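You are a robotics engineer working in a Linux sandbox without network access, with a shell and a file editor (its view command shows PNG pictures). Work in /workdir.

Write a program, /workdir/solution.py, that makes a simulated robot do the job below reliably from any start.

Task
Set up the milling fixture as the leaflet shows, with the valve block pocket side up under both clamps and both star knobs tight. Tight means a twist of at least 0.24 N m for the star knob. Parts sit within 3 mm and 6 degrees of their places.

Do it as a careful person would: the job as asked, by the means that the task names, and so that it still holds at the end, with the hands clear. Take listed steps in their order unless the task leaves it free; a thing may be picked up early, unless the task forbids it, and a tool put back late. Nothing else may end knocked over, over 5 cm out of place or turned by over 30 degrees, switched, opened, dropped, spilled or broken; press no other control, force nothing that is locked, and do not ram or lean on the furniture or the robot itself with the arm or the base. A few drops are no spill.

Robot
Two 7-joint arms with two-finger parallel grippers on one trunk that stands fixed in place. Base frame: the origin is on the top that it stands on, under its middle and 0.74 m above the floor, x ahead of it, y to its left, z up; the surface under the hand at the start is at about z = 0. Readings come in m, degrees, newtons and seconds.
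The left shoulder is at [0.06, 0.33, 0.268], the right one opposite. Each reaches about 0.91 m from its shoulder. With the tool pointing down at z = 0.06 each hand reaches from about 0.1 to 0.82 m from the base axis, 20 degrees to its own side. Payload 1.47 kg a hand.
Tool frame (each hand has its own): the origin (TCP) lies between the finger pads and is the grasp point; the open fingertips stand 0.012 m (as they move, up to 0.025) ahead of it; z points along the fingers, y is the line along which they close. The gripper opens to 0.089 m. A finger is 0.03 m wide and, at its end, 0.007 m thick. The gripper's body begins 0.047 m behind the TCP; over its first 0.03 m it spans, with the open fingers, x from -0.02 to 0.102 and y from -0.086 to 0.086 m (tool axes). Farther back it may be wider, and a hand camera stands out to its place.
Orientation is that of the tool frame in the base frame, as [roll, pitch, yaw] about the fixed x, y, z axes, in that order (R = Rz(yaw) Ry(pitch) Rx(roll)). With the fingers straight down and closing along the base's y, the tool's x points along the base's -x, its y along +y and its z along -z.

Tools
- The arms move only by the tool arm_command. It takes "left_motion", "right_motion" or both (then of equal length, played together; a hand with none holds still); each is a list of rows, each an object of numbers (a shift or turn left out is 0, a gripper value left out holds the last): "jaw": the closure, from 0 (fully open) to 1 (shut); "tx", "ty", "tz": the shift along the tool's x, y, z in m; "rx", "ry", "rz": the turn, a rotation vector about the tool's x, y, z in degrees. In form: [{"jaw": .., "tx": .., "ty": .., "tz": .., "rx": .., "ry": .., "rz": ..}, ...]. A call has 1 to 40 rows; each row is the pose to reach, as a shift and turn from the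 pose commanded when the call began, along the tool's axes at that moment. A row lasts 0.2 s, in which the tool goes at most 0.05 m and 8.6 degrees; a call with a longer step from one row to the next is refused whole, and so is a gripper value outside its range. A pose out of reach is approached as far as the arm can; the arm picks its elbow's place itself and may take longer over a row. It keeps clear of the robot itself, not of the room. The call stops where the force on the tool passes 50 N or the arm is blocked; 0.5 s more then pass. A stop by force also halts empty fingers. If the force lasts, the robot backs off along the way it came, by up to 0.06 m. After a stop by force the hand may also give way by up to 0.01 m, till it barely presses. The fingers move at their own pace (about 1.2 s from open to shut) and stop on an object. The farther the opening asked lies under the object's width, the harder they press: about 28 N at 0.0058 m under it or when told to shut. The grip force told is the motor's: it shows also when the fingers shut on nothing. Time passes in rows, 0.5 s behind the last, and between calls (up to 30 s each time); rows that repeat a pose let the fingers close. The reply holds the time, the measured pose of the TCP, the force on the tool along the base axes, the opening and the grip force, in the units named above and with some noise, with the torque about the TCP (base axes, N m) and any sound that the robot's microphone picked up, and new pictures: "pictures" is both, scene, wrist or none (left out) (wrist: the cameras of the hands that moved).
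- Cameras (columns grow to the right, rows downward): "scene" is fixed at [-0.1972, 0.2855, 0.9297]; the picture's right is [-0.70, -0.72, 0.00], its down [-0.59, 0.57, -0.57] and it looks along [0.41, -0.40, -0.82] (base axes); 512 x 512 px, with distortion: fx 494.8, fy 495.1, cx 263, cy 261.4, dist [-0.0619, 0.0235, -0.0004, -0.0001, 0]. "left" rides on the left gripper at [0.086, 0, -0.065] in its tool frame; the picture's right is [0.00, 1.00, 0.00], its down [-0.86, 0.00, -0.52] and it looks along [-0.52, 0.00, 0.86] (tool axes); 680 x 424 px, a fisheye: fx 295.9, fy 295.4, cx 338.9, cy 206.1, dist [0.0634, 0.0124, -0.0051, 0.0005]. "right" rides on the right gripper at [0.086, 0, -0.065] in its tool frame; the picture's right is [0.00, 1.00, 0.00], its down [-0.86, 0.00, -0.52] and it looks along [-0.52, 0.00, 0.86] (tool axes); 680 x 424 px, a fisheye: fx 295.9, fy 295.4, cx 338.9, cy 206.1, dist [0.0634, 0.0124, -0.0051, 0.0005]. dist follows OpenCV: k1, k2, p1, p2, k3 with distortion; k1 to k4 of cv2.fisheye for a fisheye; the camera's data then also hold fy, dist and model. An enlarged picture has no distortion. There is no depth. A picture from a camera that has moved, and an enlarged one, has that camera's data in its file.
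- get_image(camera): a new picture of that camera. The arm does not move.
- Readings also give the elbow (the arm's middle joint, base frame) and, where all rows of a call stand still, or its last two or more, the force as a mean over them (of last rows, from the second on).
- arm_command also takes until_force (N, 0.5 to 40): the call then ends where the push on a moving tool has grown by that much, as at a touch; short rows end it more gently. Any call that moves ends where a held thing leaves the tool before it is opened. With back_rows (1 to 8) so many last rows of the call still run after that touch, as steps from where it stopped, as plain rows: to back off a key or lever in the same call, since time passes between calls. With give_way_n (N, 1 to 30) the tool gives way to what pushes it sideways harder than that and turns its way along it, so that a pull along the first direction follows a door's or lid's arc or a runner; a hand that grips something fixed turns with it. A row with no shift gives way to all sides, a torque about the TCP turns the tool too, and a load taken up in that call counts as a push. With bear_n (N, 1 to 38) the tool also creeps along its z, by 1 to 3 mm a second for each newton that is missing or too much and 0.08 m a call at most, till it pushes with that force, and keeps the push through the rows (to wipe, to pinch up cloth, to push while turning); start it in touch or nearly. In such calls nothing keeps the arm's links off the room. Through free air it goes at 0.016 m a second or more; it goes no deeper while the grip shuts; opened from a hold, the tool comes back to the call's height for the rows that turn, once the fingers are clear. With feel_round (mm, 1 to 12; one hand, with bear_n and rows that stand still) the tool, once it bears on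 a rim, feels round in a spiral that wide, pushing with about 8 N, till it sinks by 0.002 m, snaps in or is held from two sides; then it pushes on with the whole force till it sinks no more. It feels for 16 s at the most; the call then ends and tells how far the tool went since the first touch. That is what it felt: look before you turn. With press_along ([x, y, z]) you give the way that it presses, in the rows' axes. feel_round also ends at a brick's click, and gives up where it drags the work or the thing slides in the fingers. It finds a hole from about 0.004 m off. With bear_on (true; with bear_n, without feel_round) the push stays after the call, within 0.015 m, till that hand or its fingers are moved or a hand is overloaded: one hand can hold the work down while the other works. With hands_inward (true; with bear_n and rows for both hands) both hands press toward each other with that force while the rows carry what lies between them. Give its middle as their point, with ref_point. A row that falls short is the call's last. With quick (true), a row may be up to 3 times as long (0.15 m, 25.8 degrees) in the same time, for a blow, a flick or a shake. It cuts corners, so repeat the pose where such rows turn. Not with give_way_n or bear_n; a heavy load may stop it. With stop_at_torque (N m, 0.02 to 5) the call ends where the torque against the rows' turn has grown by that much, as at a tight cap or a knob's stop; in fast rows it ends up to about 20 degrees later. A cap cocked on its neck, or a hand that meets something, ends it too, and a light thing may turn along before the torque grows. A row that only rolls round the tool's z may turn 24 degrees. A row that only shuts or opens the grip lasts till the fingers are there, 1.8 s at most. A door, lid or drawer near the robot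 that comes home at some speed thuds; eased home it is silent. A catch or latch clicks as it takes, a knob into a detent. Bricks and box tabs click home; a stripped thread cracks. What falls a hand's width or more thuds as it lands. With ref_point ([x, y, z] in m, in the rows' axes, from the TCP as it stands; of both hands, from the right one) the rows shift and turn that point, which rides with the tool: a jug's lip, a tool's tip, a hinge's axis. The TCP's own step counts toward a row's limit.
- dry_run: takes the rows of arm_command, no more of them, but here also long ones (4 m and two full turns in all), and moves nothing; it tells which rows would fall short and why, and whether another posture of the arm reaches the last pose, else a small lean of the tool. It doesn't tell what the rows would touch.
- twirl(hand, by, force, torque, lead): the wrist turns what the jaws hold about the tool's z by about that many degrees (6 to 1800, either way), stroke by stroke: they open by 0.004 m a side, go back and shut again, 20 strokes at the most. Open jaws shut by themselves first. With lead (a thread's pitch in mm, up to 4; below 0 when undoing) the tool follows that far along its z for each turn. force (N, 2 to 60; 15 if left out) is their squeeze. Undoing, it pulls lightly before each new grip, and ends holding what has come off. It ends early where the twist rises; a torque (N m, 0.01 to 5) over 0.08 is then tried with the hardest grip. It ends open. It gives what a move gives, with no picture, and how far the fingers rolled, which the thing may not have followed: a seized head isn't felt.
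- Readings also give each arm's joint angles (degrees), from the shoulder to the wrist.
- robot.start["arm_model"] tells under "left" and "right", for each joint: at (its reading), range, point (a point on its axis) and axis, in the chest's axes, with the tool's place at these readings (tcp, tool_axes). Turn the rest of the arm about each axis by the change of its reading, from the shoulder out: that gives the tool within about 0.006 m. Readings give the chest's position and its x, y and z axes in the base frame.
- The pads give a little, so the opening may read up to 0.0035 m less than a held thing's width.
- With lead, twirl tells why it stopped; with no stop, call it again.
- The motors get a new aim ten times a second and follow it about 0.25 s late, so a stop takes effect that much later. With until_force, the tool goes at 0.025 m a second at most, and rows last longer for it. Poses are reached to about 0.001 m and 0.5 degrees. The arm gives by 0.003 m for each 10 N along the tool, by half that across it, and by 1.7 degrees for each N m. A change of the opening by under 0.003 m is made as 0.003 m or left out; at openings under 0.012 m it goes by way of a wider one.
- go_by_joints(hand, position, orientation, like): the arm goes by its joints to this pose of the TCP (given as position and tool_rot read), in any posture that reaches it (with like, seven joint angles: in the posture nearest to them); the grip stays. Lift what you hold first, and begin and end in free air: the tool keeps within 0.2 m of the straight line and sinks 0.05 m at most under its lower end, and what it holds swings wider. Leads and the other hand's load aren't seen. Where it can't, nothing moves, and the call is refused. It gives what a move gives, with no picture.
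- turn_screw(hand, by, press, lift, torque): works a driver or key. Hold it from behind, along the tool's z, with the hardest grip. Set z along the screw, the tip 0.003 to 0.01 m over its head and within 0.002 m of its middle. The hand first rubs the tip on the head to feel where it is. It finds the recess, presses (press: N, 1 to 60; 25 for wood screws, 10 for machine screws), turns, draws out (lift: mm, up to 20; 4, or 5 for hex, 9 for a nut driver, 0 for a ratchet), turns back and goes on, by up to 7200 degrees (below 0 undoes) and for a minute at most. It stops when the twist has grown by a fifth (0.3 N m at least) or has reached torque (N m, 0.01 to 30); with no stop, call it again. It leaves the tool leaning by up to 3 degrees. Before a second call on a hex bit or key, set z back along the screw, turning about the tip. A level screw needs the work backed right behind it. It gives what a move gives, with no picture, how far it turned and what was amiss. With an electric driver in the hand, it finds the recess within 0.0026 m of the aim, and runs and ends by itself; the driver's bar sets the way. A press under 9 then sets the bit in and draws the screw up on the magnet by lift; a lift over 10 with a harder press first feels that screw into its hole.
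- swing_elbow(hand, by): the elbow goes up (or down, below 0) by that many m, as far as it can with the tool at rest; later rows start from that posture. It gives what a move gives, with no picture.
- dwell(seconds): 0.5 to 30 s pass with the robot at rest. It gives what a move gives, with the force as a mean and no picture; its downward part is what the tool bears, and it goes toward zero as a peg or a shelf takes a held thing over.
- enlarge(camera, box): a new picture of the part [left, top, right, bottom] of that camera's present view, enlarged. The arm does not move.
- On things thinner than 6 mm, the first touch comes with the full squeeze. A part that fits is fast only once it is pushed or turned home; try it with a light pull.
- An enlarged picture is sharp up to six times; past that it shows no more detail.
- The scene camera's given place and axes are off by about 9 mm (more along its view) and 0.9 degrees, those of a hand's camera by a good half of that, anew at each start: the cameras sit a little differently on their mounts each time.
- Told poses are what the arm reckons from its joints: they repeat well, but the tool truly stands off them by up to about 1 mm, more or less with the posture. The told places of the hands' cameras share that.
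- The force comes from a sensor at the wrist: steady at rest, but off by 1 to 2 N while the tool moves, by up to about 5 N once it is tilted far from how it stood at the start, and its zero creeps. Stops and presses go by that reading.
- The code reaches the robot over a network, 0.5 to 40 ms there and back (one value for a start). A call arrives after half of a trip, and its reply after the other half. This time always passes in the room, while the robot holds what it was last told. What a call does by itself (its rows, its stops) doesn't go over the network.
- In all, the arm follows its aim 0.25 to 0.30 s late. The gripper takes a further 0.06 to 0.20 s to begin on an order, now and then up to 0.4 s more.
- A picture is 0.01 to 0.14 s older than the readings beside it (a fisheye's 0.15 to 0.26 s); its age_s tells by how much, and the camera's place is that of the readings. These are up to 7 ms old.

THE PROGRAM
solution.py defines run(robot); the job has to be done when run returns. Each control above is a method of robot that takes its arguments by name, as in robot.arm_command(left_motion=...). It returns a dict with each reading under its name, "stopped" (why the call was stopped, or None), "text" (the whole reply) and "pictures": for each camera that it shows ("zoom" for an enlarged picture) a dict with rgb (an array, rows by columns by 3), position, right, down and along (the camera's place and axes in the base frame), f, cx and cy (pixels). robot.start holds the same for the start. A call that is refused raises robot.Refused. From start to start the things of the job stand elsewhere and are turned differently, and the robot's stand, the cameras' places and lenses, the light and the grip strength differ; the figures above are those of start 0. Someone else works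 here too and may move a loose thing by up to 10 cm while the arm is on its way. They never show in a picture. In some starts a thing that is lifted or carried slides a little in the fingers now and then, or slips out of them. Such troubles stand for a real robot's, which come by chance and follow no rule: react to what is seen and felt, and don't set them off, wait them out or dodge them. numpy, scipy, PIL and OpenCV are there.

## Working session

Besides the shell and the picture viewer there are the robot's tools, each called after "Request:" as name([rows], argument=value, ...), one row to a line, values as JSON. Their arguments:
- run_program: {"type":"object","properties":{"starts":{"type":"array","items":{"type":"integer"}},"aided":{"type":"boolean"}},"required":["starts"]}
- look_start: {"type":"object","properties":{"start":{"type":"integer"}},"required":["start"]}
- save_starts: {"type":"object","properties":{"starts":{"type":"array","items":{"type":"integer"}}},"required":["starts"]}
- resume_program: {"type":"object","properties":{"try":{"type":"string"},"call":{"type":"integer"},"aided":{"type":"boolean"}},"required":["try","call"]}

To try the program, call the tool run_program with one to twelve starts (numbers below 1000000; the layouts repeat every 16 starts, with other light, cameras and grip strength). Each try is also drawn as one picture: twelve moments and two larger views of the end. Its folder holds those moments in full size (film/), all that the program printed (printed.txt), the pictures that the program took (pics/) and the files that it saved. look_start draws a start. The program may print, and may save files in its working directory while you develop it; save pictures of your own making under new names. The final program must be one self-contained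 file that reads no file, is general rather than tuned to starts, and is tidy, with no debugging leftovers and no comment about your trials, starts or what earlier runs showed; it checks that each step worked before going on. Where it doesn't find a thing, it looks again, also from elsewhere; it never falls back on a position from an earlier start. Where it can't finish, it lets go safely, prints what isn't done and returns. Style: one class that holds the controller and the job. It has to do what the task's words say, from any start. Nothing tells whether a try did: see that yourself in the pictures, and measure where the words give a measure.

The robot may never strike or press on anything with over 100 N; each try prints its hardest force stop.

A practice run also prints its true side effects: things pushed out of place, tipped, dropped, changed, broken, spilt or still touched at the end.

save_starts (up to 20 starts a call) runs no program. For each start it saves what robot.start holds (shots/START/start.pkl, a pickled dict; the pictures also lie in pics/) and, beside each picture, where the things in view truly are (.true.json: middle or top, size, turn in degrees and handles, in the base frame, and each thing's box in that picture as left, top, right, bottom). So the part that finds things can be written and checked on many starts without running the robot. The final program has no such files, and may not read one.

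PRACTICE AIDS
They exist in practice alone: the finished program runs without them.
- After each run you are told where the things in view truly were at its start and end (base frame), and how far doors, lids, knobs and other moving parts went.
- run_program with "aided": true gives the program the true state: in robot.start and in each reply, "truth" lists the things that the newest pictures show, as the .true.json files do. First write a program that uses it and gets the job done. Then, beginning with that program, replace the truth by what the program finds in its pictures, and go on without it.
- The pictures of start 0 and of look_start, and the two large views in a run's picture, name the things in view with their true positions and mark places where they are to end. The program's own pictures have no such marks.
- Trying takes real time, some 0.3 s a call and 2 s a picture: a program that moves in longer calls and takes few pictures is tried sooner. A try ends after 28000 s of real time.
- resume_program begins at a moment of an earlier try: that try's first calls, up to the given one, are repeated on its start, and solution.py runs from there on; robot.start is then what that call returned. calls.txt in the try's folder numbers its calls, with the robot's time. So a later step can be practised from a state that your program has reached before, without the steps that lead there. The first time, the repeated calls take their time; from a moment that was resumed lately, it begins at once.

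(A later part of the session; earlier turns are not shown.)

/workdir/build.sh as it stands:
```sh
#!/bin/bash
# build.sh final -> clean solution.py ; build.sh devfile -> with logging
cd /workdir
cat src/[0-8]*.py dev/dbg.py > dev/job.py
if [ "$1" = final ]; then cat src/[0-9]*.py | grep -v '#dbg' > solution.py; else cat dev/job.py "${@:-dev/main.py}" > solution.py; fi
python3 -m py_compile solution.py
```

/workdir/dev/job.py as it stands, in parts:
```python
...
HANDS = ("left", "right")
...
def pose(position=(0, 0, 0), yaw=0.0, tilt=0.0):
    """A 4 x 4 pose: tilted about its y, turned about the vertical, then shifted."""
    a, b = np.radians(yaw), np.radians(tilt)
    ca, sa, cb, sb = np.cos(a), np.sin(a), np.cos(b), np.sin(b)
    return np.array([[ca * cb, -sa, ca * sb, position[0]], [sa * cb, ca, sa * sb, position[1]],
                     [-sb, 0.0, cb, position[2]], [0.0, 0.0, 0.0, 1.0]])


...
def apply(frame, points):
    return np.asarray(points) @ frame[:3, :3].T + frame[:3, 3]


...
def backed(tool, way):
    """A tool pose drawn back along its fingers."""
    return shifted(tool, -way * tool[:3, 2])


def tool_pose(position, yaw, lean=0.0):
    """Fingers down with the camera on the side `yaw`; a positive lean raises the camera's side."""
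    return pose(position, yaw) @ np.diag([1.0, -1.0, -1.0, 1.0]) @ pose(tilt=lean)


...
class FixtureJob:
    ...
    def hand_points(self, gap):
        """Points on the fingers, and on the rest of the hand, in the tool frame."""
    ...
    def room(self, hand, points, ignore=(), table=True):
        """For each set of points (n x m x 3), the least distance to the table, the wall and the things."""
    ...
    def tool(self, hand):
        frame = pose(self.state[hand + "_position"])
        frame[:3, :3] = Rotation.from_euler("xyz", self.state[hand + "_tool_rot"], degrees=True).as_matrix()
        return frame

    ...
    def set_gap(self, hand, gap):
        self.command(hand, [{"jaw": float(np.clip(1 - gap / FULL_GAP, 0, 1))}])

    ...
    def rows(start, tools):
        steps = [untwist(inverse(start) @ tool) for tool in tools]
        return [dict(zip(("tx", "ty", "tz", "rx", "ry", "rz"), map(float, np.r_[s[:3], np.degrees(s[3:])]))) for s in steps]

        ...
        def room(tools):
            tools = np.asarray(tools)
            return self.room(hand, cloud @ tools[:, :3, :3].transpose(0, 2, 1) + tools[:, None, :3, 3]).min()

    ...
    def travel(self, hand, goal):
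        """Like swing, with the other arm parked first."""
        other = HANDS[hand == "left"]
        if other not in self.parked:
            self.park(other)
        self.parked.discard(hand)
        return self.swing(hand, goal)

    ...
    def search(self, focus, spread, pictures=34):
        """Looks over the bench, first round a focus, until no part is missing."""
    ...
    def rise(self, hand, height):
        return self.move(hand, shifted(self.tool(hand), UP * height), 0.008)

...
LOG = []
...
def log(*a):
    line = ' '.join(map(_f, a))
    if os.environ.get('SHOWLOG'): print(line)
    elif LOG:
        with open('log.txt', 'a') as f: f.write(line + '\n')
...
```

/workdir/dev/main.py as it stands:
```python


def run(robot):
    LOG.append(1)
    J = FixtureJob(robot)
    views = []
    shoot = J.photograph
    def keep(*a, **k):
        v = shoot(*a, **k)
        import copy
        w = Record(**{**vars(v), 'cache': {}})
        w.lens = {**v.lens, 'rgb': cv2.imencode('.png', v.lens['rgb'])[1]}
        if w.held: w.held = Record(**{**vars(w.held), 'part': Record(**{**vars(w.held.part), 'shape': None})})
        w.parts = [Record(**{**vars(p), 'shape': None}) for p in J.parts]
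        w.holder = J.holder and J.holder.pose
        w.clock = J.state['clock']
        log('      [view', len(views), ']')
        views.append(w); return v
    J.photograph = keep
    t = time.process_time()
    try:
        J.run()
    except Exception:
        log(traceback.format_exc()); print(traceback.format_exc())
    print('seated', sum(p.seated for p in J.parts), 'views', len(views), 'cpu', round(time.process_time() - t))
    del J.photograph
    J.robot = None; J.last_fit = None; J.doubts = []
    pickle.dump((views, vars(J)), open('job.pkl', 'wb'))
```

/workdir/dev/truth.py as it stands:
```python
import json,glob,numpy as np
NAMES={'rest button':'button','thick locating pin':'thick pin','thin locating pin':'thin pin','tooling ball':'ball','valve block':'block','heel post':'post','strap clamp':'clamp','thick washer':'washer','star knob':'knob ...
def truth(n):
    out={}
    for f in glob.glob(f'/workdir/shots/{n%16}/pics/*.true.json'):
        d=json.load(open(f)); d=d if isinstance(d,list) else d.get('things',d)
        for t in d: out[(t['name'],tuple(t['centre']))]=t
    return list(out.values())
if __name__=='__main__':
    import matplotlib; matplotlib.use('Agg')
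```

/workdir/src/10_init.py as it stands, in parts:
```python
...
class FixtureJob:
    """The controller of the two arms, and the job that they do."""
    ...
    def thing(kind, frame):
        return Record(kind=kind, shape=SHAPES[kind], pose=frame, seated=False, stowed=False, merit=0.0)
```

Request:
run_program(starts=[1,0])

```text
start 1: the program ran to its end; ended at 363 s after 219 calls; force stops 0; side effects: none; picture: runs/016_start1/film.png
truly, at the start (base frame, m): rest button middle [0.421, -0.377, 0.013], turned 175.0 degrees; rest button middle [0.155, -0.341, 0.013], turned -136.0 degrees; rest button middle [0.375, -0.214, 0.013], turned -96.0 degrees; thick locating pin middle [0.214, -0.22, 0.023], turned -97.0 degrees; thin locating pin middle [0.275, -0.332, 0.029], turned -88.0 degrees; tooling ball middle [0.422, -0.208, 0.027], turned 38.0 degrees; valve block middle [0.422, 0.366, 0.012], turned 88.0 degrees; heel post middle [0.397, -0.445, 0.028], turned 2.0 degrees; strap clamp middle [0.163, 0.096, 0.006], turned -114.0 degrees; thick washer middle [0.331, -0.278, 0.032], turned -88.0 degrees; heel post middle [0.191, -0.476, 0.028], turned -95.0 degrees; strap clamp middle [0.403, 0.048, 0.006], turned 125.0 degrees; thick washer middle [0.333, -0.33, 0.032], turned -88.0 degrees; star knob middle [0.438, 0.224, 0.014], turned -160.0 degrees; star knob middle [0.196, 0.232, 0.014], turned -130.0 degrees; leaflet middle [0.558, -0.064, 0.133], turned -88.0 degrees
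truly, at the end (base frame, m): rest button middle [0.421, -0.377, 0.013], turned 175.0 degrees; rest button middle [0.155, -0.341, 0.013], turned -136.0 degrees; rest button middle [0.262, 0.004, 0.03], turned 153.0 degrees; thick locating pin middle [0.214, -0.22, 0.023], turned -97.0 degrees; thin locating pin middle [0.275, -0.332, 0.029], turned -88.0 degrees; tooling ball middle [0.422, -0.208, 0.027], turned 38.0 degrees; valve block middle [0.422, 0.366, 0.012], turned 88.0 degrees; heel post middle [0.397, -0.445, 0.028], turned 2.0 degrees; strap clamp middle [0.163, 0.096, 0.006], turned -114.0 degrees; thick washer middle [0.331, -0.278, 0.032], turned -88.0 degrees; heel post middle [0.191, -0.476, 0.028], turned -95.0 degrees; strap clamp middle [0.403, 0.048, 0.006], turned 125.0 degrees; thick washer middle [0.333, -0.33, 0.032], turned -88.0 degrees; star knob middle [0.438, 0.224, 0.014], turned -160.0 degrees; star knob middle [0.196, 0.232, 0.014], turned -130.0 degrees; fixture parts holder middle [0.276, -0.358, 0.017], turned -88.0 degrees
Not done: the button would not go into its seat
seated 1 views 39 cpu 81

start 0: the program ran to its end; ended at 615 s after 405 calls; force stops 0; side effects: none; picture: runs/016_start0/film.png
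truly, at the start (base frame, m): rest button middle [0.334, -0.189, 0.013], turned 49.0 degrees; rest button middle [0.107, -0.552, 0.013], turned 30.0 degrees; rest button middle [0.407, -0.529, 0.013], turned -77.0 degrees; thick locating pin middle [0.124, -0.093, 0.023], turned -91.0 degrees; thin locating pin middle [0.336, -0.391, 0.029], turned -89.0 degrees; tooling ball middle [0.131, -0.21, 0.027], turned 47.0 degrees; valve block middle [0.196, 0.205, 0.012], turned -41.0 degrees; heel post middle [0.464, -0.465, 0.01], turned -105.0 degrees; strap clamp middle [0.344, 0.045, 0.006], turned -136.0 degrees; thick washer middle [0.394, -0.338, 0.032], turned -89.0 degrees; heel post middle [0.143, -0.401, 0.028], turned -108.0 degrees; strap clamp middle [0.36, 0.168, 0.006], turned 47.0 degrees; thick washer middle [0.394, -0.39, 0.032], turned -89.0 degrees; star knob middle [0.328, -0.055, 0.014], turned 31.0 degrees; star knob middle [0.161, 0.059, 0.014], turned -13.0 degrees; fixture parts holder middle [0.336, -0.417, 0.017], turned -89.0 degrees
truly, at the end (base frame, m): rest button middle [0.212, -0.096, 0.03], turned -70.0 degrees; rest button middle [0.23, -0.204, 0.03], turned -161.0 degrees; rest button middle [0.248, -0.096, 0.03], turned -7.0 degrees; thick locating pin middle [0.218, -0.126, 0.039], turned -81.0 degrees; thin locating pin middle [0.218, -0.176, 0.039], turned -179.0 degrees; tooling ball middle [0.131, -0.21, 0.027], turned 47.0 degrees; valve block middle [0.196, 0.205, 0.012], turned -41.0 degrees; heel post middle [0.464, -0.465, 0.01], turned -105.0 degrees; strap clamp middle [0.344, 0.045, 0.006], turned -136.0 degrees; thick washer middle [0.394, -0.338, 0.032], turned -89.0 degrees; heel post middle [0.143, -0.401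, 0.028], turned -108.0 degrees; strap clamp middle [0.36, 0.168, 0.006], turned 47.0 degrees; thick washer middle [0.394, -0.39, 0.032], turned -89.0 degrees; star knob middle [0.328, -0.055, 0.014], turned 31.0 degrees; star knob middle [0.161, 0.059, 0.014], turned -13.0 degrees; slotted rotor middle [0.324, 0.98, 0.037], turned -90.0 degrees
Not done: no thin pin was found
seated 4 views 102 cpu 124
```

```bash
cd /workdir && cat > L <<'EOF'
#!/bin/bash
# L run_start [from-pattern] : handling part of a log
grep -v 'guess\|\[view\|\[snap\|^found\|  blob\|^tile\|^inspect' runs/$1/log.txt | sed -n "/${2:-.}/,\$p" | sed 's/stopped in row/row/; s/ hand): the force on the tool change[^(]*/) /' | cut -c1-${W:-230}
EOF
chmod +x L; ./L 016_start1 | tail -32; echo; ./L 016_start0 | head -70
```

```text
  seating [ 0.2223 -0.2752  0.5399] {score=0.8942 share=0.8033 length=103.1}
219.7 button <[ 155.6 -342.1   -0. ] yaw -0.0 z [0. 0. 1.]> (left, direct, 5.684, <[ 160.2 -340.4   46.6] yaw 20.0 lean -40.0>, 0.028, <[26.2  0.  38.8] yaw 0.0 lean -40.0>)
    REFUSED it found no way there; nothing moved
  hover <[ 152.1 -343.     0.1] yaw -0.0 z [ 0. -0.  1.]> [-3.4709 -0.9283  0.0582] {score=0.4817 share=0.9565 length=125.2}
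    feel_to [20.2646  6.9359 20.7365] None (-0.1, -0.2, -0.1)
234.3 button <[ 152.1 -343.     0.1] yaw -0.0 z [ 0. -0.  1.]> (left, direct, 7.175, <[ 155.3 -339.3   46.7] yaw 50.0 lean -40.0>, 0.028, <[26.2  0.  38.8] yaw 0.0 lean -40.0>)
    NOT THERE left <[ 177.  -334.4   67.4] yaw 19.3 lean -40.0> <[ 165.6 -327.    65.8] yaw 50.0 lean -40.0> (67.9, 53.7, 0.6, 69.5, 43.9, 66.3, 65.6) 
237.2 button <[ 152.1 -343.     0.1] yaw -0.0 z [ 0. -0.  1.]> (right, direct, 7.158, <[ 157.  -343.9   46.7] yaw -10.0 lean -40.0>, 0.028, <[26.2  0.  38.8] yaw 0.0 lean -40.0>)
  hover <[ 155.6 -341.9    0.1] yaw 0.0 z [ 0. -0.  1.]> [3.4809 1.1137 0.0455] {score=0.6739 share=0.8388 length=109.8}
    feel_to [ 9.1631 -0.8566 11.691 ] None (0, -0.2, -0.2)
254.3 button <[ 155.6 -341.9    0.1] yaw 0.0 z [ 0. -0.  1.]> (right, direct, 7.542, <[ 158.9 -338.    43.8] yaw 50.0 lean -40.0>, 0.028, <[24.2  0.  36.7] yaw 0.0 lean -40.0>)
    REFUSED it found no way there; nothing moved
    REFUSED it found no way there; nothing moved
    REFUSED it found no way there; nothing moved
    NOT THERE right <[ 172.4 -341.4   74.9] yaw 2.0 lean -40.1> <[ 169.2 -325.7   63. ] yaw 50.0 lean -40.0> (-1.8, -16.3, 0.3, 164.8, -2.2, 71.6, -2) 
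262.1 button <[ 155.6 -341.9    0.1] yaw 0.0 z [ 0. -0.  1.]> (left, RELAY, 5.99, <[ 169.1 -337.    31.1] yaw -160.0 lean 50.0>, 0.028, <[-14.6   0.   30.9] yaw 0.0 lean 50.0>)
  hover <[ 155.3 -341.2    0.2] yaw 0.0 z [ 0. -0.  1.]> [-0.2961  0.7413  0.0532] {score=0.8145 share=1 length=119.6}
    feel_to [8.7196 3.656  7.5304] None (-0.3, -0.3, 0.2)
286 button <[ 155.3 -341.2    0.2] yaw 0.0 z [ 0. -0.  1.]> (right, direct, 8.431, <[ 157.8 -345.4   46.8] yaw -60.0 lean -40.0>, 0.028, <[26.2  0.  38.8] yaw 0.0 lean -40.0>)
    REFUSED it found no way there; nothing moved
    NOT THERE right <[ 170.  -371.    67.7] yaw -61.2 lean -38.6> <[ 165.8 -359.3   65.9] yaw -60.0 lean -40.0> (-41.4, -19.3, -1, 168.5, 12.2, 68.3, 10.6) 
303.8 button <[ 155.3 -341.2    0.2] yaw 0.0 z [ 0. -0.  1.]> (left, RELAY, 6.846, <[ 169.2 -341.2   31.1] yaw 0.0 lean -30.0>, 0.028, <[ 3.5  0.  33.7] yaw 0.0 lean -30.0>)
    NO ROUTE left <[-129.5  659.2  340.3] yaw 10.0 lean -0.2> <[ 186.7 -341.2   61.4] yaw 0.0 lean -30.0>
311.6 button <[ 155.3 -341.2    0.2] yaw 0.0 z [ 0. -0.  1.]> (left, RELAY, 7.28, <[ 160.6 -332.1   35.8] yaw -120.0 lean 50.0>, 0.028, <[-20.6   0.   30.9] yaw 0.0 lean 50.0>)
  hover <[ 155.2 -341.4    0.2] yaw 0.0 z [ 0. -0.  1.]> [-0.0825 -0.2702  0.09  ] {score=0.8188 share=1 length=110.9}
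    feel_to [14.6261 26.2635 24.3442] None (-0.9, -1.2, -0.3)
328.9 button <[ 155.2 -341.4    0.2] yaw 0.0 z [ 0. -0.  1.]> (left, direct, 9.928, <[ 158.5 -337.5   44. ] yaw 50.0 lean -40.0>, 0.028, <[24.2  0.  36.7] yaw 0.0 lean -40.0>)
    NOT THERE left <[ 161.3 -277.3   72.6] yaw 48.5 lean -40.2> <[ 168.8 -325.2   63.1] yaw 50.0 lean -40.0> (78.1, 31.3, -5.4, 108.5, 70.6, 37.5, 64.3) 
340.2 button <[ 155.2 -341.4    0.2] yaw 0.0 z [ 0. -0.  1.]> (right, direct, 10.18, <[ 159.8 -339.8   46.9] yaw 20.0 lean -40.0>, 0.028, <[26.2  0.  38.8] yaw 0.0 lean -40.0>)
    REFUSED it found no way there; nothing moved
  hover <[ 157.2 -341.4    0.2] yaw 0.0 z [ 0. -0.  1.]> [ 1.9256  0.0447 -0.0155] {score=0.6663 share=0.8804 length=115}
    feel_to [15.3367  3.5064 19.8633] None (-0.2, 0.2, -0.1)

survey {left=<[ 230.4 -150.7    0. ] yaw 89.9 z [-0. -0.  1.]> right=<[ 229.6 -152.1    0.1] yaw 89.7 z [0.002 0.002 1.   ]>} leaflet 0.9656 [ 0.4585 -0.1378  0.0096] holder [ 0.3328 -0.4186  0.    ]
269.5 button <[ 333.5 -190.9   -0. ] yaw 0.0 z [-0. -0.  1.]> (left, direct, 2.808, <[ 333.5 -190.9   39.8] yaw 0.0 lean 0.0>, 0.028, <[ 0.   0.  39.8] yaw 0.0 lean 0.0>)
  hover <[ 333.6 -190.2    0. ] yaw 0.0 z [0. 0. 1.]> [0.1514 0.6989 0.0036] {score=0.8292 share=1 length=129.1}
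    feel_to [ 0.4694  0.0468 -0.1928] None (-0.1, -0.2, 0.1)
  grip 0.016 0.016 28.4 (-0.5, -0.2, 0.6)
  place {tool=<[211.9 -98.   56.9] yaw -120.3 lean 0.2> cost=0.532 index=15 opening=0.028 target=<[211.9 -98.   17. ] yaw -120.3 z [0.002 0.002 1.   ]>}
  in hand [ 0.212  -0.5222 -0.5961  0.2035  0.193  -0.0012] 0.7446
  plate [-0.1097  0.6032  0.    ] {score=0.9734 share=0.04424 length=64.38}
    feel_to [-0.1059 -0.0912  5.4585] row 13 (left) (0, 0.2, 0.2)
  seating [-0.1026 -0.0799  0.5908] {score=0.7813 share=0.7854 length=97.57}
  seating [-0.1993 -0.0248  0.5913] {score=0.9063 share=0.8029 length=103.9}
306.4 button <[ 405.5 -530.4    0. ] yaw -0.0 z [-0. -0.  1.]> (right, direct, 3.912, <[ 405.5 -534.5   42.2] yaw -90.0 lean -10.0>, 0.02489, <[ 3.3  0.  42.3] yaw 0.0 lean -10.0>)
  hover <[ 406.4 -530.8    0.1] yaw 0.0 z [ 0. -0.  1.]> [ 0.9539 -0.3465  0.1308] {score=0.8059 share=1 length=124.6}
    feel_to [-0.1047 -0.1274 -0.2683] None (-0.5, 0.8, 2)
  grip 0.0157 0.016 27.7 (-0.2, 0.4, 0.9)
  place {tool=<[252.  -99.6  59. ] yaw -20.3 lean -10.1> cost=0.6346 index=25 opening=0.0277 target=<[247.9 -98.2  17. ] yaw -20.3 z [0.002 0.002 1.   ]>}
  in hand [ 0.0729  1.1965 -0.3103 -0.2593 -1.225   0.034 ] 0.7958
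  plate [-0.1533 -0.7389  0.    ] {score=0.9549 share=0.05623 length=80.15}
    feel_to [0.8767 0.4765 5.7886] row 13 (right) (3.9, 0.4, -0.4)
  seating [0.092  0.3467 0.5946] {score=0.7342 share=0.7587 length=92.33}
  seating [0.2228 0.13   0.6109] {score=0.9089 share=0.7837 length=97.02}
346.2 button <[ 107.3 -551.8   -0. ] yaw -0.0 z [ 0. -0.  1.]> (right, direct, 4.543, <[ 106.7 -547.9   43.3] yaw -80.0 lean -20.0>, 0.028, <[18.5  0.  39.3] yaw 0.0 lean -20.0>)
  hover <[ 106.3 -552.5   -0. ] yaw -0.0 z [ 0. -0.  1.]> [-1.0317 -0.7145 -0.0149] {score=0.837 share=1 length=123.3}
    feel_to [ 0.0755 -0.6478 -0.0782] None (-0.3, 0.9, 0.4)
  grip 0.016 0.016 28 (-0.4, 0.7, 0.6)
  place {tool=<[ 229.4 -210.2   60.6] yaw 89.7 lean -20.1> cost=1.765 index=0 opening=0.028 target=<[ 229.3 -206.1   17.2] yaw 89.7 z [0.002 0.002 1.   ]>}
  in hand [-0.1767  0.3692 -0.3596  0.0139  0.218  -0.0048] 0.1619
  in hand again [-1.5834  0.8283 -0.7394  0.0344 -1.168  -0.0075] 0.8018
  plate [0.8326 0.2006 0.    ] {score=0.9252 share=0.06004 length=69.49}
    feel_to [0.229  0.7501 5.8494] row 13 (right) (-1.2, 3.9, -0.3)
  seating [-0.1385  0.2858  0.6   ] {score=0.7645 share=0.7327 length=90.82}
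  seating [-0.0506  0.1616  0.2991] {score=0.8714 share=0.7589 length=92.1}
378.4 thick pin <[124.3 -94.8   0. ] yaw 0.0 z [-0.  0.  1.]> (left, direct, 1.594, <[124.3 -94.8  40.9] yaw -90.0 lean 0.0>, 0.024, <[ 0.   0.  -5.1] yaw 180.0 z [-0.  0.  1.]>)
  hover <[123.9 -93.6   0.1] yaw -0.0 z [-0.  0.  1.]> [-0.3451  1.1378  0.0728] {score=0.8632 share=1 length=108.9}
    feel_to [-0.1117  0.2352 -0.1064] None (-0.2, -0.3, -0.1)
  grip 0.0122 0.012 27.6 (-0.2, -0.3, 0)
  place {tool=<[ 217.8 -127.9   56.9] yaw -80.3 lean 0.1> cost=0.1795 index=19 opening=0.0242 target=<[ 217.8 -127.9   62.1] yaw 99.7 lean -0.1>}
  in hand [-0.6501  0.0511 -0.0582 -0.1804  0.3616  0.0073] 0.7889
  plate [-0.4351  0.6847  0.    ] {score=0.9348 share=0.05766 length=80.45}
    feel_to [-0.3749  0.21    5.0152] row 14 (left) (-0.3, -0.1, 0.6)
  seating [ 0.0446 -0.0828  0.2022] {score=0.8124 share=0.6983 length=75.39}
  seating [-0.0132 -0.3512  0.3242] {score=0.9165 share=0.7112 length=77.22}
418.8 thin pin <[ 336.7 -391.9    6. ] yaw -89.6 z [-0.  0.  1.]> (left, direct, 2.011, <[ 333.7 -383.7   52.9] yaw -69.6 lean 20.0>, 0.02, <[7.9 0.  3.9] yaw 180.0 z [-0.342  0.     0.94 ]>)
  hover <[ 335.7 -391.3    6. ] yaw -89.6 z [-0.  0.  1.]> [-1.0515  0.6047  0.0117] {score=0.8716 share=0.7162 length=49.13}
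    feel_to [ 0.1701 -0.2596 -0.2491] None (-0.2, -0.6, -0.2)
  grip 0.008 0.008 27.4 (-0.1, -0.6, 0)
  place {tool=<[ 209.  -176.4   63.4] yaw -10.3 lean 19.9> cost=0.4578 index=26 opening=0.02 target=<[ 217.5 -177.9   62.2] yaw 169.7 lean 0.1>}
    NOT THERE left <[ 264.3 -296.2  170.5] yaw -39.4 lean 15.5> <[ 209.  -176.4   95.4] yaw -10.3 lean 19.9> (85.5, 31.1, -14, 89.1, -2.2, 47.7, 36.2) 
  place {tool=<[ 225.7 -175.    63.3] yaw -160.3 lean 20.1> cost=0.6002 index=11 opening=0.02 target=<[ 217.5 -177.9   62.2] yaw 19.7 lean -0.1>}
  in hand [-0.3647 -0.5551 -0.4618  0.0765  0.0923  0.0267] 0.7022
  plate [-0.092  -0.0559 -0.    ] {score=0.7157 share=0.01018 length=15.93}
    feel_to [0.2292 0.211  5.373 ] row 14 (left) (-0.5, -0.1, 0.6)
  seating [0.1718 0.2727 1.2405] {score=0.6218 share=0.7263 length=55.39}
  seating [-0.1042  0.3197  1.5219] {score=0.7185 share=0.7164 length=48.57}
453.8 thin pin <[ 475.4 -471.5    4. ] yaw -15.0 lean -90.0> (right, RELAY, 2.037, <[ 453.2 -465.5   26.7] yaw -15.0 lean 0.0>, 0.02, <[23.   0.  22.7] yaw 0.0 lean -90.0>)
  hover <[ 473.1 -467.7    4. ] yaw 165.0 z [-0.968  0.25   0.   ]> [-2.4084  3.6166  0.0217] {score=0.3759 share=1 length=84.32}
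```

```bash
cd /workdir && cat > dev/e10.py <<'EOF'


def run(robot):
    LOG.append(1)
    import re
    J = FixtureJob(robot)
    J.plate = J.thing('plate', pose((0.28, -0.05, 0), 90)); J.leaflet = J.thing('leaflet', pose((0.46, -0.064, 0), 0, -62))
    J.holder = J.thing('holder', pose((0.276, -0.358, 0), -88))
    J.parts = [J.thing('post', pose((x, y, 0))) for x, y in ((0.214, -0.22), (0.275, -0.332), (0.191, -0.476))]
    for h in HANDS: J.rise(h, 0.08)
    base = J.bases['right']
    for hand, cases in (('left', ((20, -40), (50, -40), (0, -30), (200, 50), (240, 50), (200, 30))), ('right', ((-10, -40), (20, -40), (-60, -40), (180, 50), (180, 65)))):
        J.set_gap(hand, 0.028)
        for yaw, lean in cases:
            ok = J.travel(hand, backed(tool_pose((0.175, -0.335, 0.05), yaw, lean), 0.07))
            log(hand, yaw, lean, ok, J.state[hand + '_joint angles'], J.state[HANDS[hand == 'left'] + '_joint angles'])
            for az in (-30, -7, 15, 45):
                rs = np.arange(0.16, 0.05, -0.003)
                tools = [tool_pose(base + apply(pose(yaw=az), (r, 0, 0.04)), yaw, lean) for r in rs]
                r = robot.dry_run(**{hand + '_motion': J.rows(J.tool(hand), tools)})
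                m = re.search(r'\(row (\d+): ([^;]*); ([^;]*)', r['text'])
                k = int(m[1]) - 1
                keep = J.plate, J.leaflet, J.holder, J.parts; J.plate = J.leaflet = J.holder = None; J.parts = []
                log('   ', az, 'r', rs[k], m[2], m[3], [round(c[0] * 1000) for c in [J.room(hand, apply(tools[k], cloud)[None], table=False) for cloud in J.hand_points(0.028)]])
                J.plate, J.leaflet, J.holder, J.parts = keep
EOF
./build.sh dev/e10.py
```

```text
(no output)
```

Request:
run_program(starts=[1])

```text
start 1: the program ran to its end; ended at 52 s after 67 calls; force stops 0; side effects: none; picture: runs/017_start1/film.png
truly, at the start (base frame, m): rest button middle [0.421, -0.377, 0.013], turned 175.0 degrees; rest button middle [0.155, -0.341, 0.013], turned -136.0 degrees; rest button middle [0.375, -0.214, 0.013], turned -96.0 degrees; thick locating pin middle [0.214, -0.22, 0.023], turned -97.0 degrees; thin locating pin middle [0.275, -0.332, 0.029], turned -88.0 degrees; tooling ball middle [0.422, -0.208, 0.027], turned 38.0 degrees; valve block middle [0.422, 0.366, 0.012], turned 88.0 degrees; heel post middle [0.397, -0.445, 0.028], turned 2.0 degrees; strap clamp middle [0.163, 0.096, 0.006], turned -114.0 degrees; thick washer middle [0.331, -0.278, 0.032], turned -88.0 degrees; heel post middle [0.191, -0.476, 0.028], turned -95.0 degrees; strap clamp middle [0.403, 0.048, 0.006], turned 125.0 degrees; thick washer middle [0.333, -0.33, 0.032], turned -88.0 degrees; star knob middle [0.438, 0.224, 0.014], turned -160.0 degrees; star knob middle [0.196, 0.232, 0.014], turned -130.0 degrees; leaflet middle [0.558, -0.064, 0.133], turned -88.0 degrees
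truly, at the end (base frame, m): rest button middle [0.421, -0.377, 0.013], turned 175.0 degrees; rest button middle [0.155, -0.341, 0.013], turned -136.0 degrees; rest button middle [0.375, -0.214, 0.013], turned -96.0 degrees; thick locating pin middle [0.214, -0.22, 0.023], turned -97.0 degrees; thin locating pin middle [0.275, -0.332, 0.029], turned -88.0 degrees; tooling ball middle [0.422, -0.208, 0.027], turned 38.0 degrees; valve block middle [0.422, 0.366, 0.012], turned 88.0 degrees; heel post middle [0.397, -0.445, 0.028], turned 2.0 degrees; strap clamp middle [0.163, 0.096, 0.006], turned -114.0 degrees; thick washer middle [0.331, -0.278, 0.032], turned -88.0 degrees; heel post middle [0.191, -0.476, 0.028], turned -95.0 degrees; strap clamp middle [0.403, 0.048, 0.006], turned 125.0 degrees; thick washer middle [0.333, -0.33, 0.032], turned -88.0 degrees; star knob middle [0.438, 0.224, 0.014], turned -160.0 degrees; star knob middle [0.196, 0.232, 0.014], turned -130.0 degrees; fixture parts holder middle [0.276, -0.358, 0.017], turned -88.0 degrees
```

```bash
cd /workdir && cut -c1-220 runs/017_start1/log.txt
```

```text
left 20 -40 True (64.9, 51.1, -1.4, 67.9, 43.9, 72.2, 65.6) (-114.9, -19.4, -4.5, 118, -1.5, 81.1, 111.2)
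    -30 r 0.16 the arm is stretched short by 0.026 m and 0.0 degrees (65, 48)
    -7 r 0.112 the arm would meet the robot's body short by 0.003 m and 0.0 degrees (22, 35)
    15 r 0.103 the arm would meet the robot's body short by 0.003 m and 0.0 degrees (19, 40)
    45 r 0.103 the arm would meet the robot's body short by 0.006 m and 0.0 degrees (13, 36)
left 50 -40 True (71.8, 33.4, -3.2, 100.1, 60.8, 42.3, 73.9) (-114.9, -19.4, -4.5, 118, -1.5, 81.1, 111.2)
    -30 r 0.133 the arm would meet the robot's body short by 0.003 m and 0.0 degrees (43, 16)
    -7 r 0.112 the arm would meet the robot's body short by 0.004 m and 0.0 degrees (22, 26)
    15 r 0.112 the arm would meet the robot's body short by 0.004 m and 0.0 degrees (21, 40)
    45 r 0.1 the arm would meet the robot's body short by 0.003 m and 0.0 degrees (16, 42)
left 0 -30 True (67.7, 69.9, -0.3, 29.4, 27.5, 92.7, 66) (-114.9, -19.4, -4.5, 118, -1.5, 81.1, 111.2)
    -30 r 0.16 the arm is stretched short by 0.101 m and 0.0 degrees (65, 39)
    -7 r 0.16 the arm is stretched short by 0.058 m and 0.0 degrees (461, 45)
    15 r 0.106 the arm would meet the robot's body short by 0.003 m and 0.0 degrees (19, 14)
    45 r 0.103 the arm would meet the robot's body short by 0.006 m and 0.0 degrees (14, 16)
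left 200 50 True (43.8, 59.2, 29.5, 66.7, 26.3, 68.4, -110.2) (-114.9, -19.4, -4.5, 118, -1.5, 81.1, 111.2)
    -30 r 0.16 the arm is stretched short by 0.035 m and 0.0 degrees (66, 25)
    -7 r 0.115 the arm would meet the robot's body short by 0.004 m and 0.0 degrees (24, 18)
    15 r 0.106 the arm would meet the robot's body short by 0.006 m and 0.0 degrees (21, 18)
    45 r 0.109 the arm would meet the robot's body short by 0.005 m and 0.0 degrees (18, 27)
left 240 50 True (67.8, 30.5, 1.8, 108.7, 84.3, 35.8, -121.7) (-114.9, -19.4, -4.5, 118, -1.5, 81.1, 111.2)
    -30 r 0.139 the arm would meet the robot's body short by 0.005 m and 0.0 degrees (49, 18)
    -7 r 0.112 the arm would meet the robot's body short by 0.004 m and 0.0 degrees (24, 18)
    15 r 0.115 the arm would meet the robot's body short by 0.004 m and 0.0 degrees (24, 29)
    45 r 0.103 the arm would meet the robot's body short by 0.006 m and 0.0 degrees (15, 24)
    NOT THERE left <[ 202.8 -300.   109.8] yaw -160.2 lean 30.2> <[ 207.9 -323.   110.6] yaw -160.0 lean 30.0> (71.3, 42.8, -5.1, 78.4, 37.4, 65.8, -110.5) 
left 200 30 False (71.3, 42.8, -5.1, 78.4, 37.4, 65.8, -110.5) (-114.9, -19.4, -4.5, 118, -1.5, 81.1, 111.2)
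    -30 r 0.16 the arm would meet the other arm short by 0.13 m and 0.0 degrees (65, 24)
    -7 r 0.118 the arm would meet the robot's body short by 0.006 m and 0.0 degrees (26, 0)
    15 r 0.118 the arm would meet the robot's body short by 0.005 m and 0.0 degrees (31, 1)
    45 r 0.112 the arm would meet the robot's body short by 0.003 m and 0.0 degrees (21, -6)
right -10 -40 True (-7.8, -12.3, 0.7, 154.6, 1.9, 77.7, 1.6) (-115, -19.1, -4.1, 117.8, -1.2, 81.4, -108.6)
    -30 r 0.109 the arm would meet the robot's body short by 0.003 m and 0.0 degrees (21, 45)
    -7 r 0.103 the arm would meet the robot's body short by 0.005 m and 0.0 degrees (20, 45)
    15 r 0.109 the arm would meet the robot's body short by 0.006 m and 0.0 degrees (19, 42)
    45 r 0.106 the arm would meet the robot's body short by 0.004 m and 0.0 degrees (16, 23)
right 20 -40 True (2.1, -13.2, 9.5, 155.5, -3.9, 77.1, -7.2) (-115, -19.2, -4.1, 117.8, -1.2, 81.4, -108.6)
    -30 r 0.109 the arm would meet the robot's body short by 0.005 m and 0.0 degrees (19, 30)
    -7 r 0.112 the arm would meet the robot's body short by 0.005 m and 0.0 degrees (22, 44)
    15 r 0.103 the arm would meet the robot's body short by 0.005 m and 0.0 degrees (19, 45)
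    45 r 0.106 the arm would meet the robot's body short by 0.005 m and 0.0 degrees (16, 39)
right -60 -40 True (-38.1, -19.4, -1.3, 161.3, 13.4, 76.8, 13.2) (-115, -19.2, -4.1, 117.8, -1.2, 81.4, -108.6)
    -30 r 0.109 the arm would meet the robot's body short by 0.004 m and 0.0 degrees (19, 39)
    -7 r 0.112 the arm would meet the robot's body short by 0.004 m and 0.0 degrees (22, 30)
    15 r 0.127 the arm would meet the robot's body short by 0.004 m and 0.0 degrees (38, 19)
    45 r 0.16 the arm would meet the robot's body short by 0.064 m and 0.0 degrees (70, 34)
    NO ROUTE right <[ 197.8 -374.5  104. ] yaw -60.1 lean -40.3> <[ 228.6 -335.    95. ] yaw 180.0 lean 50.0>
right 180 50 False (-38.1, -19.4, -1.3, 161.3, 13.4, 76.8, 13.2) (-115, -19.2, -4.1, 117.8, -1.2, 81.4, -108.6)
    -30 r 0.112 the arm would meet the robot's body short by 0.005 m and 0.0 degrees (21, 30)
    -7 r 0.109 the arm would meet the robot's body short by 0.006 m and 0.0 degrees (23, 32)
    15 r 0.112 the arm would meet the robot's body short by 0.005 m and 0.0 degrees (24, 32)
    45 r 0.109 the arm would meet the robot's body short by 0.004 m and 0.0 degrees (18, 26)
    NO ROUTE right <[ 197.8 -374.5  104. ] yaw -60.1 lean -40.3> <[ 238.4 -335.    79.6] yaw 180.0 lean 65.0>
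right 180 65 False (-38.1, -19.4, -1.3, 161.3, 13.4, 76.8, 13.2) (-115, -19.2, -4.1, 117.8, -1.2, 81.4, -108.6)
    -30 r 0.112 the arm would meet the robot's body short by 0.005 m and 0.0 degrees (20, 51)
    -7 r 0.109 the arm would meet the robot's body short by 0.006 m and 0.0 degrees (23, 59)
    15 r 0.112 the arm would meet the robot's body short by 0.005 m and 0.0 degrees (24, 59)
    45 r 0.109 the arm would meet the robot's body short by 0.003 m and 0.0 degrees (18, 40)
```

```bash
cd /workdir/dev && python3 - <<'EOF'
from truth import *
for n in range(16):
    for t in truth(n):
        k=NAMES.get(t['name'])
        if k in (None,'holder','leaflet'): continue
        c=np.array(t['centre'][:2])
        for nm,b in (('L',(0.06,0.33)),('R',(0.06,-0.33)),('mast',(0,0))):
            d=c-b; r=np.hypot(*d)
            if r<(0.125 if k not in('block','clamp') else 0.16): print(n,k,nm,round(r*1000),'az',round(np.degrees(np.arctan2(d[1],d[0]))),t['tilt'],c)
EOF
cd ..; cat > dev/e10.py <<'EOF'


def run(robot):
    LOG.append(1)
    import re
    J = FixtureJob(robot)
    J.plate = J.thing('plate', pose((0.25, -0.1, 0), 90)); J.leaflet = J.thing('leaflet', pose((0.45, -0.1, 0), 0, -62))
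    J.holder = J.thing('holder', pose((0.276, -0.358, 0.03), -88))
    for h in HANDS: J.rise(h, 0.08)
    base = J.bases['right']
    D = []
    def probe(hand, az, z, yaw, lean, r0=0.135):
        rs = np.arange(r0, r0 - 0.079, -0.002)
        tools = [tool_pose(base + apply(pose(yaw=az), (r, 0, z)), yaw, lean) for r in rs]
        r = robot.dry_run(**{hand + '_motion': J.rows(J.tool(hand), tools)})
        m = re.search(r'\(row (\d+): ([^;]*); short by ([\d.]+)', r['text'])
        if m is None: log(hand, az, z, yaw, lean, 'none'); return
        k = int(m[1]) - 1
        D.append((hand, J.gap(hand), az, z, yaw, lean, rs[k] + float(m[3]), m[2], k))
        log(*D[-1])
    hand = 'right'
    for gap in (0.0, 0.03):
        J.set_gap(hand, gap)
        for az in (-60, -7, 45, 90) if gap == 0 else (-7, 45):
            J.travel(hand, tool_pose(base + apply(pose(yaw=az), (0.17, 0, 0.15)), az, -40))
            for lean, zs in ((-40, (0.02, 0.03, 0.04, 0.06, 0.09, 0.13)), (-55, (0.02, 0.04)), (-30, (0.02, 0.04))):
                for z in zs: probe(hand, az, z, az, lean)
    pickle.dump(D, open('D.pkl', 'wb'))
EOF
./build.sh dev/e10.py
```

```text
0 post R 109 az -41 0 [ 0.143 -0.401]
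1 button R 96 az -7 0 [ 0.155 -0.341]
2 button R 96 az -9 0 [ 0.155 -0.345]
3 button mast 94 az -4 0 [ 0.094 -0.007]
4 post R 115 az 3 0 [ 0.175 -0.324]
6 button R 125 az 23 0 [ 0.175 -0.282]
7 button R 111 az 3 180 [ 0.171 -0.325]
7 block mast 144 az -3 0 [ 0.144 -0.007]
7 clamp R 125 az 45 0 [ 0.149 -0.242]
10 knob L 118 az 0 0 [0.178 0.331]
11 button R 108 az -44 0 [ 0.138 -0.405]
11 post R 98 az -68 0 [ 0.097 -0.421]
11 clamp mast 114 az -16 0 [ 0.109 -0.032]
12 button R 114 az 14 0 [ 0.17  -0.302]
12 clamp mast 127 az 6 0 [0.126 0.014]
15 button R 107 az 42 0 [ 0.139 -0.258]
15 clamp L 136 az -87 0 [0.066 0.194]
```

Request:
run_program(starts=[1,0])

```text
start 1: the program ran to its end; ended at 27 s after 72 calls; force stops 0; side effects: none; picture: runs/018_start1/film.png
truly, at the start (base frame, m): rest button middle [0.421, -0.377, 0.013], turned 175.0 degrees; rest button middle [0.155, -0.341, 0.013], turned -136.0 degrees; rest button middle [0.375, -0.214, 0.013], turned -96.0 degrees; thick locating pin middle [0.214, -0.22, 0.023], turned -97.0 degrees; thin locating pin middle [0.275, -0.332, 0.029], turned -88.0 degrees; tooling ball middle [0.422, -0.208, 0.027], turned 38.0 degrees; valve block middle [0.422, 0.366, 0.012], turned 88.0 degrees; heel post middle [0.397, -0.445, 0.028], turned 2.0 degrees; strap clamp middle [0.163, 0.096, 0.006], turned -114.0 degrees; thick washer middle [0.331, -0.278, 0.032], turned -88.0 degrees; heel post middle [0.191, -0.476, 0.028], turned -95.0 degrees; strap clamp middle [0.403, 0.048, 0.006], turned 125.0 degrees; thick washer middle [0.333, -0.33, 0.032], turned -88.0 degrees; star knob middle [0.438, 0.224, 0.014], turned -160.0 degrees; star knob middle [0.196, 0.232, 0.014], turned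 -130.0 degrees; leaflet middle [0.558, -0.064, 0.133], turned -88.0 degrees
truly, at the end (base frame, m): rest button middle [0.421, -0.377, 0.013], turned 175.0 degrees; rest button middle [0.155, -0.341, 0.013], turned -136.0 degrees; rest button middle [0.375, -0.214, 0.013], turned -96.0 degrees; thick locating pin middle [0.214, -0.22, 0.023], turned -97.0 degrees; thin locating pin middle [0.275, -0.332, 0.029], turned -88.0 degrees; tooling ball middle [0.422, -0.208, 0.027], turned 38.0 degrees; valve block middle [0.422, 0.366, 0.012], turned 88.0 degrees; heel post middle [0.397, -0.445, 0.028], turned 2.0 degrees; strap clamp middle [0.163, 0.096, 0.006], turned -114.0 degrees; thick washer middle [0.331, -0.278, 0.032], turned -88.0 degrees; heel post middle [0.191, -0.476, 0.028], turned -95.0 degrees; strap clamp middle [0.403, 0.048, 0.006], turned 125.0 degrees; thick washer middle [0.333, -0.33, 0.032], turned -88.0 degrees; star knob middle [0.438, 0.224, 0.014], turned -160.0 degrees; star knob middle [0.196, 0.232, 0.014], turned -130.0 degrees; fixture parts holder middle [0.276, -0.358, 0.017], turned -88.0 degrees

start 0: the program ran to its end; ended at 28 s after 72 calls; force stops 0; side effects: none; picture: runs/018_start0/film.png
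truly, at the start (base frame, m): rest button middle [0.334, -0.189, 0.013], turned 49.0 degrees; rest button middle [0.107, -0.552, 0.013], turned 30.0 degrees; rest button middle [0.407, -0.529, 0.013], turned -77.0 degrees; thick locating pin middle [0.124, -0.093, 0.023], turned -91.0 degrees; thin locating pin middle [0.336, -0.391, 0.029], turned -89.0 degrees; tooling ball middle [0.131, -0.21, 0.027], turned 47.0 degrees; valve block middle [0.196, 0.205, 0.012], turned -41.0 degrees; heel post middle [0.464, -0.465, 0.01], turned -105.0 degrees; strap clamp middle [0.344, 0.045, 0.006], turned -136.0 degrees; thick washer middle [0.394, -0.338, 0.032], turned -89.0 degrees; heel post middle [0.143, -0.401, 0.028], turned -108.0 degrees; strap clamp middle [0.36, 0.168, 0.006], turned 47.0 degrees; thick washer middle [0.394, -0.39, 0.032], turned -89.0 degrees; star knob middle [0.328, -0.055, 0.014], turned 31.0 degrees; star knob middle [0.161, 0.059, 0.014], turned -13.0 degrees; fixture parts holder middle [0.336, -0.417, 0.017], turned -89.0 degrees
truly, at the end (base frame, m): rest button middle [0.334, -0.189, 0.013], turned 49.0 degrees; rest button middle [0.107, -0.552, 0.013], turned 30.0 degrees; rest button middle [0.407, -0.529, 0.013], turned -77.0 degrees; thick locating pin middle [0.124, -0.093, 0.023], turned -91.0 degrees; thin locating pin middle [0.336, -0.391, 0.029], turned -89.0 degrees; tooling ball middle [0.131, -0.21, 0.027], turned 47.0 degrees; valve block middle [0.196, 0.205, 0.012], turned -41.0 degrees; heel post middle [0.464, -0.465, 0.01], turned -105.0 degrees; strap clamp middle [0.344, 0.045, 0.006], turned -136.0 degrees; thick washer middle [0.394, -0.338, 0.032], turned -89.0 degrees; heel post middle [0.143,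 -0.401, 0.028], turned -108.0 degrees; strap clamp middle [0.36, 0.168, 0.006], turned 47.0 degrees; thick washer middle [0.394, -0.39, 0.032], turned -89.0 degrees; star knob middle [0.328, -0.055, 0.014], turned 31.0 degrees; star knob middle [0.161, 0.059, 0.014], turned -13.0 degrees; fixture parts holder middle [0.336, -0.417, 0.017], turned -89.0 degrees
```

```bash
cd /workdir && paste <(cut -c1-75 runs/018_start1/log.txt | sed 's/the arm would meet//') <(awk '{print $7,$NF}' runs/018_start0/log.txt)
```

```text
right 0 -60 0.02 -60 -40 0.083  the robot's body 28	0.083 28
right 0 -60 0.03 -60 -40 0.092  the robot's body 24	0.092 24
right 0 -60 0.04 -60 -40 0.101  the robot's body 19	0.1 19
right 0 -60 0.06 -60 -40 0.102  the robot's body 18	0.102 18
right 0 -60 0.09 -60 -40 0.102  the robot's body 18	0.102 19
right 0 -60 0.13 -60 -40 0.098  the robot's body 21	0.097 21
right 0 -60 0.02 -60 -55 0.083  the robot's body 28	0.083 28
right 0 -60 0.04 -60 -55 0.104  the robot's body 18	0.103 18
right 0 -60 0.02 -60 -30 0.084  the robot's body 27	0.084 27
right 0 -60 0.04 -60 -30 0.096  the robot's body 21	0.096 22
right 0 -7 0.02 -7 -40 0.093  the robot's body 23	0.092 23
right 0 -7 0.03 -7 -40 0.102  the robot's body 19	0.101 19
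right 0 -7 0.04 -7 -40 0.11  the robot's body 14	0.109 15
right 0 -7 0.06 -7 -40 0.112  the robot's body 14	0.111 14
right 0 -7 0.09 -7 -40 0.112  the robot's body 14	0.111 14
right 0 -7 0.13 -7 -40 0.101  the robot's body 19	0.1 19
right 0 -7 0.02 -7 -55 0.093  the robot's body 23	0.092 24
right 0 -7 0.04 -7 -55 0.113  the robot's body 13	0.113 13
right 0 -7 0.02 -7 -30 0.094  the robot's body 22	0.093 23
right 0 -7 0.04 -7 -30 0.106  the robot's body 17	0.105 17
right 0 45 0.02 45 -40 0.088  the robot's body 26	0.086 26
right 0 45 0.03 45 -40 0.096  the robot's body 21	0.095 22
right 0 45 0.04 45 -40 0.105  the robot's body 17	0.103 18
right 0 45 0.06 45 -40 0.106  the robot's body 16	0.106 17
right 0 45 0.09 45 -40 0.106  the robot's body 16	0.105 17
right 0 45 0.13 45 -40 0.094  the robot's body 22	0.094 22
right 0 45 0.02 45 -55 0.087  the robot's body 26	0.086 27
right 0 45 0.04 45 -55 0.108  the robot's body 16	0.107 16
right 0 45 0.02 45 -30 0.089  the robot's body 25	0.087 26
right 0 45 0.04 45 -30 0.1  the robot's body 19	0.099 20
right 0 90 0.02 90 -40 0.075  the robot's body 32	0.075 32
right 0 90 0.03 90 -40 0.084  the robot's body 28	0.083 28
right 0 90 0.04 90 -40 0.092  the robot's body 23	0.092 23
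right 0 90 0.06 90 -40 0.094  the robot's body 23	0.093 23
right 0 90 0.09 90 -40 0.094  the robot's body 23	0.093 23
right 0 90 0.13 90 -40 0.093  the robot's body 23	0.092 23
right 0 90 0.02 90 -55 0.075  the robot's body 32	0.074 32
right 0 90 0.04 90 -55 0.095  the robot's body 22	0.095 22
right 0 90 0.02 90 -30 0.076  the robot's body 31	0.076 31
right 0 90 0.04 90 -30 0.087  the robot's body 26	0.088 26
right 0.03 -7 0.02 -7 -40 0.092  the robot's body 24	0.09 24
right 0.03 -7 0.03 -7 -40 0.1  the robot's body 20	0.098 20
right 0.03 -7 0.04 -7 -40 0.108  the robot's body 15	0.107 16
right 0.03 -7 0.06 -7 -40 0.11  the robot's body 14	0.109 15
right 0.03 -7 0.09 -7 -40 0.111  the robot's body 14	0.109 15
right 0.03 -7 0.13 -7 -40 0.099  the robot's body 20	0.098 20
right 0.03 -7 0.02 -7 -55 0.091  the robot's body 24	0.089 25
right 0.03 -7 0.04 -7 -55 0.112  the robot's body 13	0.111 14
right 0.03 -7 0.02 -7 -30 0.093  the robot's body 23	0.091 24
right 0.03 -7 0.04 -7 -30 0.104  the robot's body 17	0.103 18
right 0.03 45 0.02 45 -40 0.088  the robot's body 25	0.087 26
right 0.03 45 0.03 45 -40 0.097  the robot's body 21	0.096 22
right 0.03 45 0.04 45 -40 0.105  the robot's body 17	0.104 17
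right 0.03 45 0.06 45 -40 0.107  the robot's body 16	0.107 16
right 0.03 45 0.09 45 -40 0.107  the robot's body 16	0.107 16
right 0.03 45 0.13 45 -40 0.095  the robot's body 22	0.095 22
right 0.03 45 0.02 45 -55 0.088  the robot's body 25	0.087 26
right 0.03 45 0.04 45 -55 0.109  the robot's body 15	0.108 15
right 0.03 45 0.02 45 -30 0.089  the robot's body 25	0.089 25
right 0.03 45 0.04 45 -30 0.101  the robot's body 19	0.1 19
```

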